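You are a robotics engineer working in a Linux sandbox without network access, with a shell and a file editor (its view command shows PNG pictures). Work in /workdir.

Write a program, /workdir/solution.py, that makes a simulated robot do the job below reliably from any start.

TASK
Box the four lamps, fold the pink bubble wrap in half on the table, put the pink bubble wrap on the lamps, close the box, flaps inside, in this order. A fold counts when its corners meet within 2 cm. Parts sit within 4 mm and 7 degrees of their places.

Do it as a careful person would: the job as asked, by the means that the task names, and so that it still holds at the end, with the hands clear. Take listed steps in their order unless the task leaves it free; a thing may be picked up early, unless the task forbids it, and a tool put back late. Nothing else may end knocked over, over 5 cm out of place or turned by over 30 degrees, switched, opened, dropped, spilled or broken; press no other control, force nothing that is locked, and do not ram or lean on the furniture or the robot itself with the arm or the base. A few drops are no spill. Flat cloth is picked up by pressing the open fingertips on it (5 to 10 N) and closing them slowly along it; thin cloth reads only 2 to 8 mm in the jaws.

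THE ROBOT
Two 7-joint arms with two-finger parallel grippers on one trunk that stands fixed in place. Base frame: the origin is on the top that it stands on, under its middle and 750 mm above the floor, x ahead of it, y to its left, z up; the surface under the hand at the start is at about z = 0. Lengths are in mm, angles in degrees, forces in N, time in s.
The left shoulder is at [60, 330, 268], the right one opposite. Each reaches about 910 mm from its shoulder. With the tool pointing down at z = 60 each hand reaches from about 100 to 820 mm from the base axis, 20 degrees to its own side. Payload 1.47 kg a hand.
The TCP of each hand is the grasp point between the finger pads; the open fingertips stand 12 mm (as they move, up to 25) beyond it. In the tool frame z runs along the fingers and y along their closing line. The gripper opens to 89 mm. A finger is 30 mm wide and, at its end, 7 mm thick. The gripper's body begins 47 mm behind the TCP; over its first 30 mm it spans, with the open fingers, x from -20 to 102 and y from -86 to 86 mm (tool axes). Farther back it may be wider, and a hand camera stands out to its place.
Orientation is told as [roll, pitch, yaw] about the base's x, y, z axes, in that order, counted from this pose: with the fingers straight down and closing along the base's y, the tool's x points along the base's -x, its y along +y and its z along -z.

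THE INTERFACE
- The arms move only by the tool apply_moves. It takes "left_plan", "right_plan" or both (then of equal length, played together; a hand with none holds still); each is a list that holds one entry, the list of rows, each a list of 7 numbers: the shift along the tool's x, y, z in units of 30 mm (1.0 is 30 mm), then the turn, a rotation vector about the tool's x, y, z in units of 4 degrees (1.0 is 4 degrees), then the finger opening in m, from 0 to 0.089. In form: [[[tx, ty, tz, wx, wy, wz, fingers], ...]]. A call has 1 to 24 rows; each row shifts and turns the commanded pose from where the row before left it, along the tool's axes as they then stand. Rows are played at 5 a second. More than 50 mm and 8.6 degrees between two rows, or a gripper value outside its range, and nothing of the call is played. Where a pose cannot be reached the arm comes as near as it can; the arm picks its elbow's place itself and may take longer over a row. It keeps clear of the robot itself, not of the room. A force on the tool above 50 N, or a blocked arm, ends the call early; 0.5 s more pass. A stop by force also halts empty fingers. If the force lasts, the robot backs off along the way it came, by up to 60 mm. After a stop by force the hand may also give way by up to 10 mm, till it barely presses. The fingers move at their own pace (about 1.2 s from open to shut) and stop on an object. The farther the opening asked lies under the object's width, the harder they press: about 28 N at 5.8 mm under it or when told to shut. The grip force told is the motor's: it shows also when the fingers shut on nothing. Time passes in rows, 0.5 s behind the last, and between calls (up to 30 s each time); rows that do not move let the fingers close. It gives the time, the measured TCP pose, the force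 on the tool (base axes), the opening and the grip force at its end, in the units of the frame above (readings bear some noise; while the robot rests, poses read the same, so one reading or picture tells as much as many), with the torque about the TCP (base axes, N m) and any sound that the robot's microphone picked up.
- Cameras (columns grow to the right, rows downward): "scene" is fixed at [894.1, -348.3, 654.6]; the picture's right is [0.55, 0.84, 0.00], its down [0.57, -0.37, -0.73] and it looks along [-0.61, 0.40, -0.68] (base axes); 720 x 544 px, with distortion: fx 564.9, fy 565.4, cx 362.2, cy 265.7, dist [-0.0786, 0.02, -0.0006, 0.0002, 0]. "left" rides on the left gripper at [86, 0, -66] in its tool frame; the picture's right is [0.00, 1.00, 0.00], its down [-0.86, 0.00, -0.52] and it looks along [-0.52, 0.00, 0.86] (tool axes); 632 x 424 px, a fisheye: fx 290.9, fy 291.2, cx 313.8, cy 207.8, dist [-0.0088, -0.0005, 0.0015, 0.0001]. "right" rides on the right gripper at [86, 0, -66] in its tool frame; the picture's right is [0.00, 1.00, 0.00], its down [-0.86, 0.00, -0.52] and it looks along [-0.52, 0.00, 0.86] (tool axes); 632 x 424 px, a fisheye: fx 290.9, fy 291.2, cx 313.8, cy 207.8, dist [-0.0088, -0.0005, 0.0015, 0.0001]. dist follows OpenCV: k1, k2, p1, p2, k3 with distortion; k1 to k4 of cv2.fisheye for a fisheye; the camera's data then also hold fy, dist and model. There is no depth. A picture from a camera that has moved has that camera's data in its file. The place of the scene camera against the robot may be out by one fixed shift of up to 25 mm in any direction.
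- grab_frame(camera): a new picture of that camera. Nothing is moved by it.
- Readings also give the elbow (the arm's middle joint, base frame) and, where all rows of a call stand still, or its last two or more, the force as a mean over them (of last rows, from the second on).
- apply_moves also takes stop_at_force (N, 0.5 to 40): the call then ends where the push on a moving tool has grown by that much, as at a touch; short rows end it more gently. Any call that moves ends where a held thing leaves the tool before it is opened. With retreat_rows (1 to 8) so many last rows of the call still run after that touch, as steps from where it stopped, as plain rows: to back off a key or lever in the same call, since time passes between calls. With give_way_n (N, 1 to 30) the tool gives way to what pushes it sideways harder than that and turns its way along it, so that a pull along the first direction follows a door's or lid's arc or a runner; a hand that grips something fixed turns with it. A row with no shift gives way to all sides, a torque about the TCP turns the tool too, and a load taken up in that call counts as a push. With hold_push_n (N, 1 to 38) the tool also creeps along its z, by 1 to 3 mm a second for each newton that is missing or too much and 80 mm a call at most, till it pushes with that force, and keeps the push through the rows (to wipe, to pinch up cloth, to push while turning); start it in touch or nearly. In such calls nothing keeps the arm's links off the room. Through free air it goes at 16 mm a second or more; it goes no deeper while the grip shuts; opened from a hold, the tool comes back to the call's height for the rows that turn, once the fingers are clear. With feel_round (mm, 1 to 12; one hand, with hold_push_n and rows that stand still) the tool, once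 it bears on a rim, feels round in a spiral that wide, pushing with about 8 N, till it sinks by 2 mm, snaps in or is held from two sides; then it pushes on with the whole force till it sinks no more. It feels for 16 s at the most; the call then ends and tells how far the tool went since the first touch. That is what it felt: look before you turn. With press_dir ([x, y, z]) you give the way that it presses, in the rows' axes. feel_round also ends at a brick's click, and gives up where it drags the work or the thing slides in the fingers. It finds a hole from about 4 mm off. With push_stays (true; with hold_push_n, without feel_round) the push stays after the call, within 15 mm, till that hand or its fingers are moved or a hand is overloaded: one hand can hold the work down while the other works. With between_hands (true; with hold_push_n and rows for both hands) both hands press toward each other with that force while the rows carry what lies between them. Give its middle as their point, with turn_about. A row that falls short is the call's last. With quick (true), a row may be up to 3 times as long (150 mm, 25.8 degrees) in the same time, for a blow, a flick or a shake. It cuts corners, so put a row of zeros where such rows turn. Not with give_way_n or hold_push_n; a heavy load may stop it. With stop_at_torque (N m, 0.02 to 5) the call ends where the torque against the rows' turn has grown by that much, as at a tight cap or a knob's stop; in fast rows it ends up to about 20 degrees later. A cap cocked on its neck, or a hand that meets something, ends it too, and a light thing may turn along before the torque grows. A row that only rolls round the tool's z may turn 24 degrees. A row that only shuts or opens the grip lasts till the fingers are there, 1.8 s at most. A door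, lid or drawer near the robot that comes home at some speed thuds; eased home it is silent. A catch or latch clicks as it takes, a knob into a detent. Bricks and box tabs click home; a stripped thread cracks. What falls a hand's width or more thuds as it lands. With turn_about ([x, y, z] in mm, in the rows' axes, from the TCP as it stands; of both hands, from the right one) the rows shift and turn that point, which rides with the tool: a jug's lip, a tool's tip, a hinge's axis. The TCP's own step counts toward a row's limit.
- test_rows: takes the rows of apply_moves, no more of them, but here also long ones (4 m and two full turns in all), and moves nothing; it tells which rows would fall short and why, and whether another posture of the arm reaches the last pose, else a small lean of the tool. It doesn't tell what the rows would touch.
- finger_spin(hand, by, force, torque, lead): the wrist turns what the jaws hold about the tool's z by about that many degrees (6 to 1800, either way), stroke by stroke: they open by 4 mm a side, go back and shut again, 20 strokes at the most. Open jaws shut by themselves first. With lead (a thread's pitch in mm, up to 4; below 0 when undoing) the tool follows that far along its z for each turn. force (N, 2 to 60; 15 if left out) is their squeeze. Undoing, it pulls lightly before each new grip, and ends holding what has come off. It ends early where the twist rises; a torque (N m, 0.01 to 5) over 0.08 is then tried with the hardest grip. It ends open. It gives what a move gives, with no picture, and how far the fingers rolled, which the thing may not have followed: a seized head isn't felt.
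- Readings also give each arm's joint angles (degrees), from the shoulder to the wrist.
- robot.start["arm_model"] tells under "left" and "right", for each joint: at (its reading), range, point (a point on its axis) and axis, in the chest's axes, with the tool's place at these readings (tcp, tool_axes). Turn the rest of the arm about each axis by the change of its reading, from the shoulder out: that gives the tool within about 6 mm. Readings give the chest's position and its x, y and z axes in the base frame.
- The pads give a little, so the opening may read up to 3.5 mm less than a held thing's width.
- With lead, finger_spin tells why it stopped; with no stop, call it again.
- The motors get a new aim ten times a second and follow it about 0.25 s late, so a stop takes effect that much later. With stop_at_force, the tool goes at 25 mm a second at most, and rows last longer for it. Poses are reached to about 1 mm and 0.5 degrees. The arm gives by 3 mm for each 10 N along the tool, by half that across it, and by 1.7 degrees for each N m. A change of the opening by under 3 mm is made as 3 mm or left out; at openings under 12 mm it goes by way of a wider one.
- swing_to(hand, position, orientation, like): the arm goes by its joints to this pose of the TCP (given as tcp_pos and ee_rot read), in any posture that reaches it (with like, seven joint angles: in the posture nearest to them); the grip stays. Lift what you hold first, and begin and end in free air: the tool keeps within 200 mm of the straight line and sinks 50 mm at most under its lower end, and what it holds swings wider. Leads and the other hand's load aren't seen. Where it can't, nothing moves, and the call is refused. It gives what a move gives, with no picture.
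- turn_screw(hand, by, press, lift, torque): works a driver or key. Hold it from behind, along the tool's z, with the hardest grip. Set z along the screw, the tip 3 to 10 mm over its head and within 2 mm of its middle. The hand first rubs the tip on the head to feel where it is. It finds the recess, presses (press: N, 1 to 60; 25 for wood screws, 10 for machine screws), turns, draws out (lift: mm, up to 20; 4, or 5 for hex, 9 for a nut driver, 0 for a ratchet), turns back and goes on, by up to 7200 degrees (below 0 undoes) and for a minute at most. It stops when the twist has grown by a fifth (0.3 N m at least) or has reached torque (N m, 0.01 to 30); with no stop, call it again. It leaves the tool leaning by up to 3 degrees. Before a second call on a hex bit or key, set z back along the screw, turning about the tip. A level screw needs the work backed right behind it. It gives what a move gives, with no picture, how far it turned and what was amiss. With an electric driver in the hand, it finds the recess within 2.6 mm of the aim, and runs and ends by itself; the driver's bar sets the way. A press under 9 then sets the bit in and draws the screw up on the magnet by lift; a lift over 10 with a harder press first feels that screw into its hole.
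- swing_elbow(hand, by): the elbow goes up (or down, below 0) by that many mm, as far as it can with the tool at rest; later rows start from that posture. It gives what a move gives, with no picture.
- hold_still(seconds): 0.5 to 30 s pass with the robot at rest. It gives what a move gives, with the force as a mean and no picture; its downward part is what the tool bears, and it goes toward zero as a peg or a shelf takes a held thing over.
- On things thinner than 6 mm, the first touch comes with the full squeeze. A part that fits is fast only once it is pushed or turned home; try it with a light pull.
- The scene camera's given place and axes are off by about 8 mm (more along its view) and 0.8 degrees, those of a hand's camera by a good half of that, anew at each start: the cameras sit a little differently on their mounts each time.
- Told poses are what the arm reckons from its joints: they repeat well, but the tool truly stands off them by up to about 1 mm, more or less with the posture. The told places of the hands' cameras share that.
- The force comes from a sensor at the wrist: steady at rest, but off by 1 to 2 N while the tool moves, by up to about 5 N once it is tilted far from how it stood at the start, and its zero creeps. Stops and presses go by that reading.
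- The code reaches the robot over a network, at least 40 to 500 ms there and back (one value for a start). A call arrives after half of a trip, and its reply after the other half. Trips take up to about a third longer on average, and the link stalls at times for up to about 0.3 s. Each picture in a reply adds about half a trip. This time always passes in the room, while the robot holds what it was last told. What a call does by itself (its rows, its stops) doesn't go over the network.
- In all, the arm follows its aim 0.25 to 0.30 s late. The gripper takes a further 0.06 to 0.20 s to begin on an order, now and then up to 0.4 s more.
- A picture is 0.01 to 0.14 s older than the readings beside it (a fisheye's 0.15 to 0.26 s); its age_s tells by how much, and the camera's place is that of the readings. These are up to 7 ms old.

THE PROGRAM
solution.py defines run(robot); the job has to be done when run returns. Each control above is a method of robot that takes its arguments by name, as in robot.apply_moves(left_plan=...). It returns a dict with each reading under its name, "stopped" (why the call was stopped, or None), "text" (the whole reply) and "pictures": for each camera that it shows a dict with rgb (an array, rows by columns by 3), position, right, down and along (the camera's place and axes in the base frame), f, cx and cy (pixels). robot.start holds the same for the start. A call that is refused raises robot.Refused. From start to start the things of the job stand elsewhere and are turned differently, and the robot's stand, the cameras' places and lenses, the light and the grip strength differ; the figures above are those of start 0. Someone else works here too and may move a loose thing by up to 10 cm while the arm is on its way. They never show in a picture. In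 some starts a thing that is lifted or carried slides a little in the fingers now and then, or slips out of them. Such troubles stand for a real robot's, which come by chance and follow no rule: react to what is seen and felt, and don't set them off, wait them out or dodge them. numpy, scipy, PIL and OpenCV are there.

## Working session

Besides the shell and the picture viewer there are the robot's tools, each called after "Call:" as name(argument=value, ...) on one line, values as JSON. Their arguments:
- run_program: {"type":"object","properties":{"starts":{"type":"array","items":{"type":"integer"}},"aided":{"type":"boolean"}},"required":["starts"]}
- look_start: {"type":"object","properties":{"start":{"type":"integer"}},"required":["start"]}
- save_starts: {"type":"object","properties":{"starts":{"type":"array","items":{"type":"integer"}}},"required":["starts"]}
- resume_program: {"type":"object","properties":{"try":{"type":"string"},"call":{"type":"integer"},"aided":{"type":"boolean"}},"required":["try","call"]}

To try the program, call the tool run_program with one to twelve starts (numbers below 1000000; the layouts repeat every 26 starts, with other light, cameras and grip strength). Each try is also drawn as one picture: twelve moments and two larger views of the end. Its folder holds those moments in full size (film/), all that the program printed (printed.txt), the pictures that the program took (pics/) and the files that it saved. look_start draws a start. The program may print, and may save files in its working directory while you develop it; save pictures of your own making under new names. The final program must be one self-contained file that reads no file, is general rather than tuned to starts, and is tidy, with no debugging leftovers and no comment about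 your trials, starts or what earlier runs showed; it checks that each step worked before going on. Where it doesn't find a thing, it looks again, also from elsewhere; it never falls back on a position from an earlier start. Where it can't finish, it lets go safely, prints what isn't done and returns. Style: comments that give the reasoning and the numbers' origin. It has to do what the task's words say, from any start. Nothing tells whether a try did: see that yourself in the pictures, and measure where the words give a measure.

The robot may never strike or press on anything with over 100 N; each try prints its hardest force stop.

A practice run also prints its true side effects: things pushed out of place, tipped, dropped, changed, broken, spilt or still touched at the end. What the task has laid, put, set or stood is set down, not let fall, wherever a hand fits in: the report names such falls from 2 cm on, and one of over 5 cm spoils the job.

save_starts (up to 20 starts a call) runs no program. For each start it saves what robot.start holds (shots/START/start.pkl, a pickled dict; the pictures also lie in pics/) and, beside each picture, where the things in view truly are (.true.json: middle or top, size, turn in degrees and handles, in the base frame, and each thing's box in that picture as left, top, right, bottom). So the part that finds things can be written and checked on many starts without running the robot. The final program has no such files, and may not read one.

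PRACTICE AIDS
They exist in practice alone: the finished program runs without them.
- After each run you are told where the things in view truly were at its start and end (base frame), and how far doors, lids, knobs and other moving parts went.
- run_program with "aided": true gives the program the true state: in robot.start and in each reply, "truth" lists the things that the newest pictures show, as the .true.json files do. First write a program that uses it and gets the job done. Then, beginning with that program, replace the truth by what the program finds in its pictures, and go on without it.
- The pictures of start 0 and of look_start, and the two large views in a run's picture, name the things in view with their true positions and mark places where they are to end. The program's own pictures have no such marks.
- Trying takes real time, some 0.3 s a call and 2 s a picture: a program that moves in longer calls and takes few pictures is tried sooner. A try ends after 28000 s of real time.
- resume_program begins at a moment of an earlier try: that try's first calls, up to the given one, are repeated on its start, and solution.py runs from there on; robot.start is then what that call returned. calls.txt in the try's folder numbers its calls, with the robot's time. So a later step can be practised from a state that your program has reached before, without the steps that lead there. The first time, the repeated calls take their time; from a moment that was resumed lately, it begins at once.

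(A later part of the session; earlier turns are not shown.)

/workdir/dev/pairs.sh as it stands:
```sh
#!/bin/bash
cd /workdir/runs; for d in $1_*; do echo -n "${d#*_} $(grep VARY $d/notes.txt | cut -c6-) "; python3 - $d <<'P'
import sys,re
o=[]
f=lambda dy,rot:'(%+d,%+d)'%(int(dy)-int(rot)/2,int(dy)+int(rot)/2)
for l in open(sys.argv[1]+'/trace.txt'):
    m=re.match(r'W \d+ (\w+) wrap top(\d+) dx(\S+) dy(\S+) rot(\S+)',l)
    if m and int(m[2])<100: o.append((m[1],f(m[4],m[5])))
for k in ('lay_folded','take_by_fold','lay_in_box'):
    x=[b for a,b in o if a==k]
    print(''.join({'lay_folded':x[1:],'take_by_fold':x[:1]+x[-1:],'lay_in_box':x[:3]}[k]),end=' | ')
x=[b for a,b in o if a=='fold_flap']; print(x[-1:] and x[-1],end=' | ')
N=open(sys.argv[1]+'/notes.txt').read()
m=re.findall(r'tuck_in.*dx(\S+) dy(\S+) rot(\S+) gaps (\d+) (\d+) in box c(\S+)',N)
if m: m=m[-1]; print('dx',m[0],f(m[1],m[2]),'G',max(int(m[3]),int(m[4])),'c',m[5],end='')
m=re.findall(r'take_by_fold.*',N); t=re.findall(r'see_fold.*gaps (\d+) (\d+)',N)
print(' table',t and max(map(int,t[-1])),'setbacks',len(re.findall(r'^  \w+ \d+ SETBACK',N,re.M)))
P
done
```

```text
truly, parts that move: mailer box lid turns from 0 (shut) to 180 (open) degrees: 180.9 at the start, 0.6 to 187.5 on the way, 1 at the end; mailer box tuck flap turns from 90 (shut) to 0 (open) degrees: 68 at the start, 16.6 to 88.1 on the way, 88.1 at the end; mailer box right flap turns from 0 (shut) to 180 (open) degrees: 152.1 at the start, -0 to 152.8 on the way, 1 at the end; mailer box left flap turns from 0 (shut) to 180 (open) degrees: 180.1 at the start, -0 to 180.7 on the way, 1 at the end; parcel scale tare button slides from 0 (shut) to 2 (open) mm: -0 at the start, -0 to -0 on the way, -0 at the end; print key slides from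 0 (shut) to 3 (open) mm: -0 at the start, -0 to -0 on the way, -0 at the end
Done.
END wrap top57 dx+0 dy+3 rot+24 gaps 10 16 in box c(3,0) yaw1 (-

start 1117: the program ran to its end; ended at 538 s after 288 calls; force stops 0; side effects: none; picture: runs/071_start1117/film.png
truly, at the start (base frame, mm): mailer box middle [360.0, -186.0, 30.0], turned -7.0 degrees; long wrapped lamp middle [335.0, 258.0, 21.0], turned -90.0 degrees; short wrapped lamp middle [374.0, 181.0, 21.0], turned -94.0 degrees; long wrapped lamp middle [226.0, 103.0, 21.0], turned -98.0 degrees; long wrapped lamp middle [327.0, -2.0, 21.0], turned 114.0 degrees; pink bubble wrap middle [540.0, 115.0, 2.0], its own corners [[458.0, 270.0, 2.0], [458.0, -40.0, 3.0], [622.0, -40.0, 2.0], [623.0, 270.0, 2.0]], 100% lying open; lamps top [360.0, -186.0, 45.0], turned -7.0 degrees; mailer box tuck flap middle [393.0, 85.0, 74.0], turned to 68.0 degrees (shut 90.0, open 0.0); mailer box lid middle [382.0, -8.0, 60.0], turned to 180.9 degrees (shut 0.0, open 180.0); mailer box right flap middle [492.0, -201.0, 76.0], turned to 152.1 degrees (shut 0.0, open 180.0); mailer box left flap middle [224.0, -167.0, 58.0], turned to 180.1 degrees (shut 0.0, open 180.0); white weighing tray middle [295.0, 358.0, 13.0], turned -90.0 degrees; green pass sticker middle [350.0, 458.0, 1.0], turned -70.0 degrees; marker pen middle [460.0, 470.0, 9.0], turned -70.0 degrees; green pass sticker middle [300.0, 455.0, 1.0], turned -80.0 degrees; sticker sheet middle [300.0, 455.0, 0.0], turned -86.0 degrees
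truly, at the end (base frame, mm): mailer box middle [480.0, -78.0, 30.0], turned -1.0 degrees; long wrapped lamp middle [552.0, -80.0, 24.0], turned 1.0 degrees; short wrapped lamp middle [463.0, -81.0, 24.0], turned -2.0 degrees; long wrapped lamp middle [509.0, -79.0, 24.0], turned -2.0 degrees; long wrapped lamp middle [410.0, -79.0, 24.0], turned 179.0 degrees; pink bubble wrap middle [476.0, -83.0, 49.0], its own corners [[396.0, -150.0, 41.0], [390.0, -152.0, 45.0], [555.0, -146.0, 50.0], [561.0, -159.0, 45.0]], 50% lying open; table top [350.0, 50.0, 0.0], turned -90.0 degrees; lamps top [480.0, -78.0, 45.0], turned -1.0 degrees; mailer box left flap middle [418.0, -75.0, 59.0], turned to 1.0 degrees (shut 0.0, open 180.0); mailer box lid middle [480.0, -76.0, 62.0], turned to 0.4 degrees (shut 0.0, open 180.0); mailer box right flap middle [543.0, -77.0, 59.0], turned to 1.0 degrees (shut 0.0, open 180.0); parcel scale tare button middle [238.0, 591.0, 19.0], slid to -0.0 (shut 0.0, open 2.0); parcel scale middle [345.0, 665.0, 9.0], turned -90.0 degrees; green pass sticker middle [250.0, 451.0, 1.0], turned -90.0 degrees; green pass sticker middle [300.0, 455.0, 1.0], turned -80.0 degrees; sticker sheet middle [300.0, 455.0, 0.0], turned -86.0 degrees
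truly, parts that move: mailer box tuck flap turns from 90 (shut) to 0 (open) degrees: 68 at the start, 0.1 to 87.6 on the way, 87.5 at the end; mailer box lid turns from 0 (shut) to 180 (open) degrees: 180.9 at the start, 0.1 to 185.2 on the way, 0.4 at the end; mailer box right flap turns from 0 (shut) to 180 (open) degrees: 152.1 at the start, -0 to 152.6 on the way, 1 at the end; mailer box left flap turns from 0 (shut) to 180 (open) degrees: 180.1 at the start, -0 to 180.6 on the way, 1 at the end; parcel scale tare button slides from 0 (shut) to 2 (open) mm: -0 at the start, -0 to -0 on the way, -0 at the end
Done.
END wrap top57 dx-6 dy+5 rot+14 gaps 7 15 in box c(-3,-5) yaw-2

start 1118: the program ran to its end; ended at 594 s after 302 calls; force stops 0; side effects: none; picture: runs/071_start1118/film.png
truly, at the start (base frame, mm): mailer box middle [399.0, -199.0, 30.0], turned -13.0 degrees; long wrapped lamp middle [287.0, 256.0, 21.0], turned -87.0 degrees; short wrapped lamp middle [324.0, 176.0, 21.0], turned -92.0 degrees; long wrapped lamp middle [296.0, 108.0, 21.0], turned -88.0 degrees; long wrapped lamp middle [316.0, -1.0, 21.0], turned -100.0 degrees; pink bubble wrap middle [540.0, 115.0, 2.0], its own corners [[458.0, 270.0, 2.0], [458.0, -40.0, 3.0], [622.0, -40.0, 2.0], [623.0, 270.0, 2.0]], 100% lying open; table top [350.0, 50.0, 0.0], turned -90.0 degrees; lamps top [399.0, -199.0, 45.0], turned -13.0 degrees; mailer box right flap middle [529.0, -227.0, 76.0], turned to 152.1 degrees (shut 0.0, open 180.0); mailer box lid middle [440.0, -24.0, 60.0], turned to 180.9 degrees (shut 0.0, open 180.0); mailer box tuck flap middle [460.0, 68.0, 74.0], turned to 68.0 degrees (shut 90.0, open 0.0); mailer box left flap middle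 [266.0, -165.0, 58.0], turned to 180.1 degrees (shut 0.0, open 180.0); white weighing tray middle [295.0, 358.0, 13.0], turned -90.0 degrees; marker pen middle [460.0, 470.0, 9.0], turned -70.0 degrees; green pass sticker middle [350.0, 458.0, 1.0], turned -70.0 degrees; green pass sticker middle [300.0, 455.0, 1.0], turned -80.0 degrees
truly, at the end (base frame, mm): mailer box middle [479.0, -77.0, 30.0], turned 0.0 degrees; long wrapped lamp middle [551.0, -78.0, 24.0], turned 1.0 degrees; short wrapped lamp middle [463.0, -81.0, 24.0], turned -2.0 degrees; long wrapped lamp middle [508.0, -79.0, 24.0], turned -2.0 degrees; long wrapped lamp middle [407.0, -74.0, 24.0], turned 4.0 degrees; pink bubble wrap middle [479.0, -77.0, 49.0], its own corners [[399.0, -145.0, 41.0], [400.0, -154.0, 45.0], [563.0, -137.0, 50.0], [564.0, -149.0, 45.0]], 49% lying open; table top [350.0, 50.0, 0.0], turned -90.0 degrees; lamps top [479.0, -77.0, 45.0], turned 0.0 degrees; mailer box left flap middle [417.0, -75.0, 59.0], turned to 1.0 degrees (shut 0.0, open 180.0); mailer box lid middle [480.0, -75.0, 62.0], turned to 0.3 degrees (shut 0.0, open 180.0); mailer box right flap middle [542.0, -75.0, 59.0], turned to 1.0 degrees (shut 0.0, open 180.0); parcel scale tare button middle [238.0, 591.0, 19.0], slid to -0.0 (shut 0.0, open 2.0); parcel scale middle [345.0, 665.0, 9.0], turned -90.0 degrees; green pass sticker middle [250.0, 451.0, 1.0], turned -90.0 degrees; green pass sticker middle [300.0, 455.0, 1.0], turned -80.0 degrees; sticker sheet middle [300.0, 455.0, 0.0], turned -86.0 degrees
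truly, parts that move: mailer box right flap turns from 0 (shut) to 180 (open) degrees: 152.1 at the start, -0 to 152.7 on the way, 1 at the end; mailer box lid turns from 0 (shut) to 180 (open) degrees: 180.9 at the start, 0.3 to 186.4 on the way, 0.3 at the end; mailer box tuck flap turns from 90 (shut) to 0 (open) degrees: 68 at the start, 30.1 to 87.4 on the way, 87.4 at the end; mailer box left flap turns from 0 (shut) to 180 (open) degrees: 180.1 at the start, -0 to 180.7 on the way, 1 at the end; parcel scale tare button slides from 0 (shut) to 2 (open) mm: -0 at the start, -0 to -0 on the way, -0 at the end
Done.
END wrap top57 dx+0 dy+2 rot+19 gaps 10 13 in box c(0,0) yaw-1 (

start 1119: the program ran to its end; ended at 629 s after 288 calls; force stops 0; side effects: none; picture: runs/071_start1119/film.png
truly, at the start (base frame, mm): mailer box middle [389.0, -263.0, 30.0], turned -8.0 degrees; long wrapped lamp middle [263.0, 154.0, 21.0], turned -87.0 degrees; short wrapped lamp middle [336.0, 76.0, 21.0], turned -94.0 degrees; long wrapped lamp middle [262.0, 11.0, 21.0], turned -88.0 degrees; long wrapped lamp middle [237.0, -84.0, 21.0], turned -83.0 degrees; pink bubble wrap middle [540.0, 15.0, 2.0], its own corners [[458.0, 170.0, 2.0], [458.0, -140.0, 3.0], [622.0, -140.0, 2.0], [622.0, 170.0, 2.0]], 100% lying open; table top [350.0, -50.0, 0.0], turned -90.0 degrees; lamps top [389.0, -263.0, 45.0], turned -8.0 degrees; mailer box right flap middle [521.0, -279.0, 76.0], turned to 152.1 degrees (shut 0.0, open 180.0); mailer box tuck flap middle [428.0, 8.0, 74.0], turned to 68.0 degrees (shut 90.0, open 0.0); mailer box lid middle [415.0, -85.0, 60.0], turned to 180.9 degrees (shut 0.0, open 180.0); white weighing tray middle [295.0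, 258.0, 13.0], turned -90.0 degrees; mailer box left flap middle [254.0, -241.0, 58.0], turned to 180.1 degrees (shut 0.0, open 180.0); blue bin middle [400.0, -632.0, 65.0], turned -96.0 degrees; green pass sticker middle [350.0, 359.0, 1.0], turned -70.0 degrees; large bubble wrap sheet middle [411.0, -634.0, 24.0], its own corners [[285.0, -523.0, 43.0], [256.0, -714.0, 37.0], [549.0, -744.0, 39.0], [559.0, -552.0, 39.0]], 89% lying open
truly, at the end (base frame, mm): mailer box middle [480.0, -178.0, 30.0], turned -1.0 degrees; long wrapped lamp middle [551.0, -179.0, 24.0], turned -1.0 degrees; short wrapped lamp middle [462.0, -180.0, 24.0], turned -4.0 degrees; long wrapped lamp middle [508.0, -179.0, 24.0], turned -4.0 degrees; long wrapped lamp middle [407.0, -173.0, 24.0], turned 3.0 degrees; pink bubble wrap middle [482.0, -179.0, 49.0], its own corners [[400.0, -242.0, 41.0], [403.0, -255.0, 44.0], [567.0, -241.0, 50.0], [564.0, -253.0, 45.0]], 50% lying open; table top [350.0, -50.0, 0.0], turned -90.0 degrees; lamps top [480.0, -178.0, 45.0], turned -1.0 degrees; mailer box left flap middle [417.0, -174.0, 59.0], turned to 1.0 degrees (shut 0.0, open 180.0); mailer box lid middle [480.0, -176.0, 62.0], turned to 0.2 degrees (shut 0.0, open 180.0); mailer box right flap middle [542.0, -176.0, 59.0], turned to 1.0 degrees (shut 0.0, open 180.0); parcel scale tare button middle [237.0, 491.0, 19.0], slid to -0.0 (shut 0.0, open 2.0); parcel scale middle [345.0, 565.0, 9.0], turned -90.0 degrees; green pass sticker middle [250.0, 351.0, 1.0], turned -90.0 degrees; green pass sticker middle [300.0, 355.0, 1.0], turned -80.0 degrees; sticker sheet middle [300.0, 355.0, 0.0], turned -86.0 degrees
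truly, parts that move: mailer box right flap turns from 0 (shut) to 180 (open) degrees: 152.1 at the start, -0 to 152.7 on the way, 1 at the end; mailer box tuck flap turns from 90 (shut) to 0 (open) degrees: 68 at the start, 6.6 to 87.4 on the way, 87.4 at the end; mailer box lid turns from 0 (shut) to 180 (open) degrees: 180.9 at the start, 0.2 to 185.8 on the way, 0.2 at the end; mailer box left flap turns from 0 (shut) to 180 (open) degrees: 180.1 at the start, -0 to 180.7 on the way, 1 at the end; parcel scale tare button slides from 0 (shut) to 2 (open) mm: -0 at the start, -0 to -0 on the way, -0 at the end
Done.
END wrap top57 dx+2 dy+0 rot+24 gaps 14 13 in box c(2,0) yaw-2 (

start 1120: the program ran to its end; ended at 503 s after 282 calls; force stops 0; side effects: none; picture: runs/071_start1120/film.png
truly, at the start (base frame, mm): mailer box middle [512.0, -207.0, 30.0], turned -43.0 degrees; long wrapped lamp middle [342.0, 256.0, 21.0], turned -93.0 degrees; short wrapped lamp middle [299.0, 182.0, 21.0], turned -95.0 degrees; long wrapped lamp middle [258.0, 113.0, 21.0], turned -86.0 degrees; long wrapped lamp middle [370.0, 35.0, 21.0], turned -82.0 degrees; pink bubble wrap middle [540.0, 115.0, 2.0], its own corners [[458.0, 270.0, 2.0], [458.0, -40.0, 3.0], [622.0, -40.0, 2.0], [622.0, 270.0, 2.0]], 100% lying open; table top [350.0, 50.0, 0.0], turned -90.0 degrees; lamps top [512.0, -207.0, 45.0], turned -43.0 degrees; mailer box left flap middle [414.0, -112.0, 58.0], turned to 180.1 degrees (shut 0.0, open 180.0); mailer box lid middle [635.0, -76.0, 60.0], turned to 180.9 degrees (shut 0.0, open 180.0); mailer box right flap middle [611.0, -296.0, 76.0], turned to 152.1 degrees (shut 0.0, open 180.0); mailer box tuck flap middle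 [699.0, -7.0, 74.0], turned to 68.0 degrees (shut 90.0, open 0.0); white weighing tray middle [295.0, 358.0, 13.0], turned -90.0 degrees; green pass sticker middle [350.0, 459.0, 1.0], turned -70.0 degrees; green pass sticker middle [300.0, 455.0, 1.0], turned -80.0 degrees; sticker sheet middle [300.0, 455.0, 0.0], turned -86.0 degrees
truly, at the end (base frame, mm): mailer box middle [481.0, -81.0, 30.0], turned -1.0 degrees; long wrapped lamp middle [552.0, -82.0, 24.0], turned 0.0 degrees; short wrapped lamp middle [462.0, -83.0, 24.0], turned -4.0 degrees; long wrapped lamp middle [510.0, -83.0, 24.0], turned -3.0 degrees; long wrapped lamp middle [409.0, -76.0, 24.0], turned 2.0 degrees; pink bubble wrap middle [483.0, -84.0, 49.0], its own corners [[400.0, -147.0, 41.0], [401.0, -155.0, 44.0], [565.0, -142.0, 50.0], [565.0, -162.0, 45.0]], 50% lying open; table top [350.0, 50.0, 0.0], turned -90.0 degrees; lamps top [481.0, -81.0, 45.0], turned -1.0 degrees; mailer box left flap middle [418.0, -77.0, 59.0], turned to 1.0 degrees (shut 0.0, open 180.0); mailer box lid middle [481.0, -79.0, 62.0], turned to 0.4 degrees (shut 0.0, open 180.0); mailer box right flap middle [544.0, -80.0, 59.0], turned to 1.0 degrees (shut 0.0, open 180.0); parcel scale tare button middle [237.0, 591.0, 19.0], slid to -0.0 (shut 0.0, open 2.0); parcel scale middle [345.0, 665.0, 9.0], turned -90.0 degrees; green pass sticker middle [250.0, 451.0, 1.0], turned -90.0 degrees; green pass sticker middle [300.0, 455.0, 1.0], turned -80.0 degrees; sticker sheet middle [300.0, 455.0, 0.0], turned -86.0 degrees
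truly, parts that move: mailer box left flap turns from 0 (shut) to 180 (open) degrees: 180.1 at the start, -0 to 180.6 on the way, 1 at the end; mailer box lid turns from 0 (shut) to 180 (open) degrees: 180.9 at the start, 0.4 to 188 on the way, 0.4 at the end; mailer box right flap turns from 0 (shut) to 180 (open) degrees: 152.1 at the start, -0 to 152.6 on the way, 1 at the end; mailer box tuck flap turns from 90 (shut) to 0 (open) degrees: 68 at the start, 15.1 to 87.5 on the way, 87.5 at the end; parcel scale tare button slides from 0 (shut) to 2 (open) mm: -0 at the start, -0 to -0 on the way, -0 at the end
Done.
END wrap top57 dx+0 dy+6 rot+26 gaps 9 21 in box c(2,-2) yaw-4 (

start 1121: the program ran to its end; ended at 598 s after 305 calls; force stops 0; side effects: none; picture: runs/071_start1121/film.png
truly, at the start (base frame, mm): mailer box middle [251.0, -189.0, 30.0], turned -74.0 degrees; long wrapped lamp middle [271.0, 253.0, 21.0], turned 85.0 degrees; short wrapped lamp middle [384.0, 180.0, 21.0], turned -91.0 degrees; long wrapped lamp middle [309.0, 111.0, 21.0], turned -95.0 degrees; long wrapped lamp middle [367.0, 4.0, 21.0], turned -78.0 degrees; pink bubble wrap middle [537.0, 158.0, 2.0], its own corners [[455.0, 313.0, 2.0], [455.0, 3.0, 3.0], [619.0, 3.0, 2.0], [620.0, 313.0, 2.0]], 100% lying open; table top [350.0, 50.0, 0.0], turned -90.0 degrees; lamps top [251.0, -189.0, 45.0], turned -74.0 degrees; mailer box tuck flap middle [513.0, -112.0, 75.0], turned to 68.0 degrees (shut 90.0, open 0.0); mailer box lid middle [424.0, -139.0, 61.0], turned to 180.4 degrees (shut 0.0, open 180.0); mailer box left flap middle [215.0, -56.0, 58.0], turned to 180.1 degrees (shut 0.0, open 180.0); mailer box right flap middle [290.0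, -316.0, 76.0], turned to 152.0 degrees (shut 0.0, open 180.0); white weighing tray middle [295.0, 358.0, 13.0], turned -90.0 degrees; marker pen middle [460.0, 470.0, 9.0], turned -70.0 degrees; green pass sticker middle [350.0, 458.0, 1.0], turned -70.0 degrees; green pass sticker middle [300.0, 455.0, 1.0], turned -80.0 degrees
truly, at the end (base frame, mm): mailer box middle [480.0, -78.0, 30.0], turned -1.0 degrees; long wrapped lamp middle [552.0, -80.0, 24.0], turned -179.0 degrees; short wrapped lamp middle [459.0, -81.0, 24.0], turned -5.0 degrees; long wrapped lamp middle [509.0, -79.0, 24.0], turned -3.0 degrees; long wrapped lamp middle [407.0, -77.0, 24.0], turned 3.0 degrees; pink bubble wrap middle [474.0, -80.0, 49.0], its own corners [[387.0, -141.0, 42.0], [393.0, -151.0, 46.0], [557.0, -145.0, 48.0], [551.0, -159.0, 42.0]], 50% lying open; table top [350.0, 50.0, 0.0], turned -90.0 degrees; lamps top [480.0, -78.0, 45.0], turned -1.0 degrees; mailer box left flap middle [417.0, -75.0, 59.0], turned to 1.0 degrees (shut 0.0, open 180.0); mailer box lid middle [480.0, -76.0, 62.0], turned to 0.5 degrees (shut 0.0, open 180.0); mailer box right flap middle [542.0, -76.0, 59.0], turned to 1.0 degrees (shut 0.0, open 180.0); parcel scale tare button middle [238.0, 591.0, 19.0], slid to -0.0 (shut 0.0, open 2.0); parcel scale middle [345.0, 665.0, 9.0], turned -90.0 degrees; green pass sticker middle [250.0, 451.0, 1.0], turned -90.0 degrees; green pass sticker middle [300.0, 455.0, 1.0], turned -80.0 degrees; sticker sheet middle [300.0, 455.0, 0.0], turned -86.0 degrees
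truly, parts that move: mailer box tuck flap turns from 90 (shut) to 0 (open) degrees: 68 at the start, 16.7 to 87.6 on the way, 87.6 at the end; mailer box lid turns from 0 (shut) to 180 (open) degrees: 180.4 at the start, 0.5 to 185.8 on the way, 0.5 at the end; mailer box left flap turns from 0 (shut) to 180 (open) degrees: 180.1 at the start, -0 to 180.6 on the way, 1 at the end; mailer box right flap turns from 0 (shut) to 180 (open) degrees: 152 at the start, -0 to 152.6 on the way, 1 at the end; parcel scale tare button slides from 0 (shut) to 2 (open) mm: -0 at the start, -0 to -0 on the way, -0 at the end
Done.
END wrap top57 dx+6 dy+2 rot+23 gaps 12 16 in box c(-5,-2) yaw-5
```

```bash
cd /workdir; dev/pairs.sh 071
```

```text
start1112 40.0 8 (-19,-8)(-19,-8) | (-19,-8)(-10,+2) | (-12,+0)(-18,-9)(-11,+3) | (-5,+13) | dx +0 (-9,+13) G 15 c (2,1) table 20 setbacks 0
start1114 40.0 8 (-12,-7)(-9,-2) | (-9,-2)(-7,+0) | (-11,+5)(-12,-2)(-2,+10) | (+0,+18) | dx -4 (-3,+19) G 21 c (1,-4) table 11 setbacks 0
start1115 36.0 8 (-19,-8)(-13,-3) | (-13,-3)(-10,+6) | (-12,+4)(-14,-5)(-6,+6) | (-2,+14) | dx +0 (-9,+15) G 16 c (3,0) table 13 setbacks 0
start1117 36.0 8 (-18,-14)(-10,-5) | (+2,+9)(-8,+0) | (-9,+1)(-11,-1)(+2,+12) | (+1,+14) | dx -6 (-2,+12) G 15 c (-3,-5) table 12 setbacks 0
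start1118 40.0 8 (-21,-6)(-7,+7) | (-3,+13)(-12,+4) | (-11,+5)(-18,-5)(-11,+7) | (-6,+12) | dx +0 (-7,+11) G 13 c (0,0) table 14 setbacks 0
start1119 36.0 8 (-25,-7)(-14,+2) | (-12,+4)(-17,+3) | (-15,+0)(-21,-9)(-13,+3) | (-7,+11) | dx +2 (-12,+12) G 14 c (2,0) table 14 setbacks 0
start1120 36.0 8 (-17,-9)(-10,-1) | (-4,+8)(-11,+3) | (-12,+8)(-15,+1)(-11,+7) | (-5,+17) | dx +0 (-7,+19) G 21 c (2,-2) table 11 setbacks 0
start1121 36.0 8 (-20,-3)(-8,+8) | (-6,+12)(-14,+8) | (-12,+8)(-15,+3)(-8,+18) | (-3,+17) | dx +6 (-9,+13) G 16 c (-5,-2) table 14 setbacks 0
start1125 36.0 8 (-22,-9)(-14,-1) | (-14,-1)(-15,-1) | (-14,+2)(-19,-4)(-8,+8) | (-3,+13) | dx -4 (-5,+11) G 14 c (-1,0) table 15 setbacks 1
start1131 40.0 8 (-19,-13)(-13,-7) | (-13,-7)(-12,-2) | (-14,-2)(-17,-5)(-11,+3) | (-4,+12) | dx +0 (-10,+10) G 13 c (3,1) table 15 setbacks 0
start1139 36.0 8 (-19,-12)(-10,-2) | (-1,+11)(-12,+0) | (-14,+4)(-19,+0)(-14,+6) | (-10,+12) | dx +4 (-12,+12) G 15 c (-1,-4) table 13 setbacks 0
start1142 40.0 8 (-16,-12)(-13,-9) | (-13,-9)(-11,-3) | (-12,-2)(-18,-9)(-7,+9) | (-1,+11) | dx -2 (-4,+10) G 12 c (0,1) table 14 setbacks 0
```

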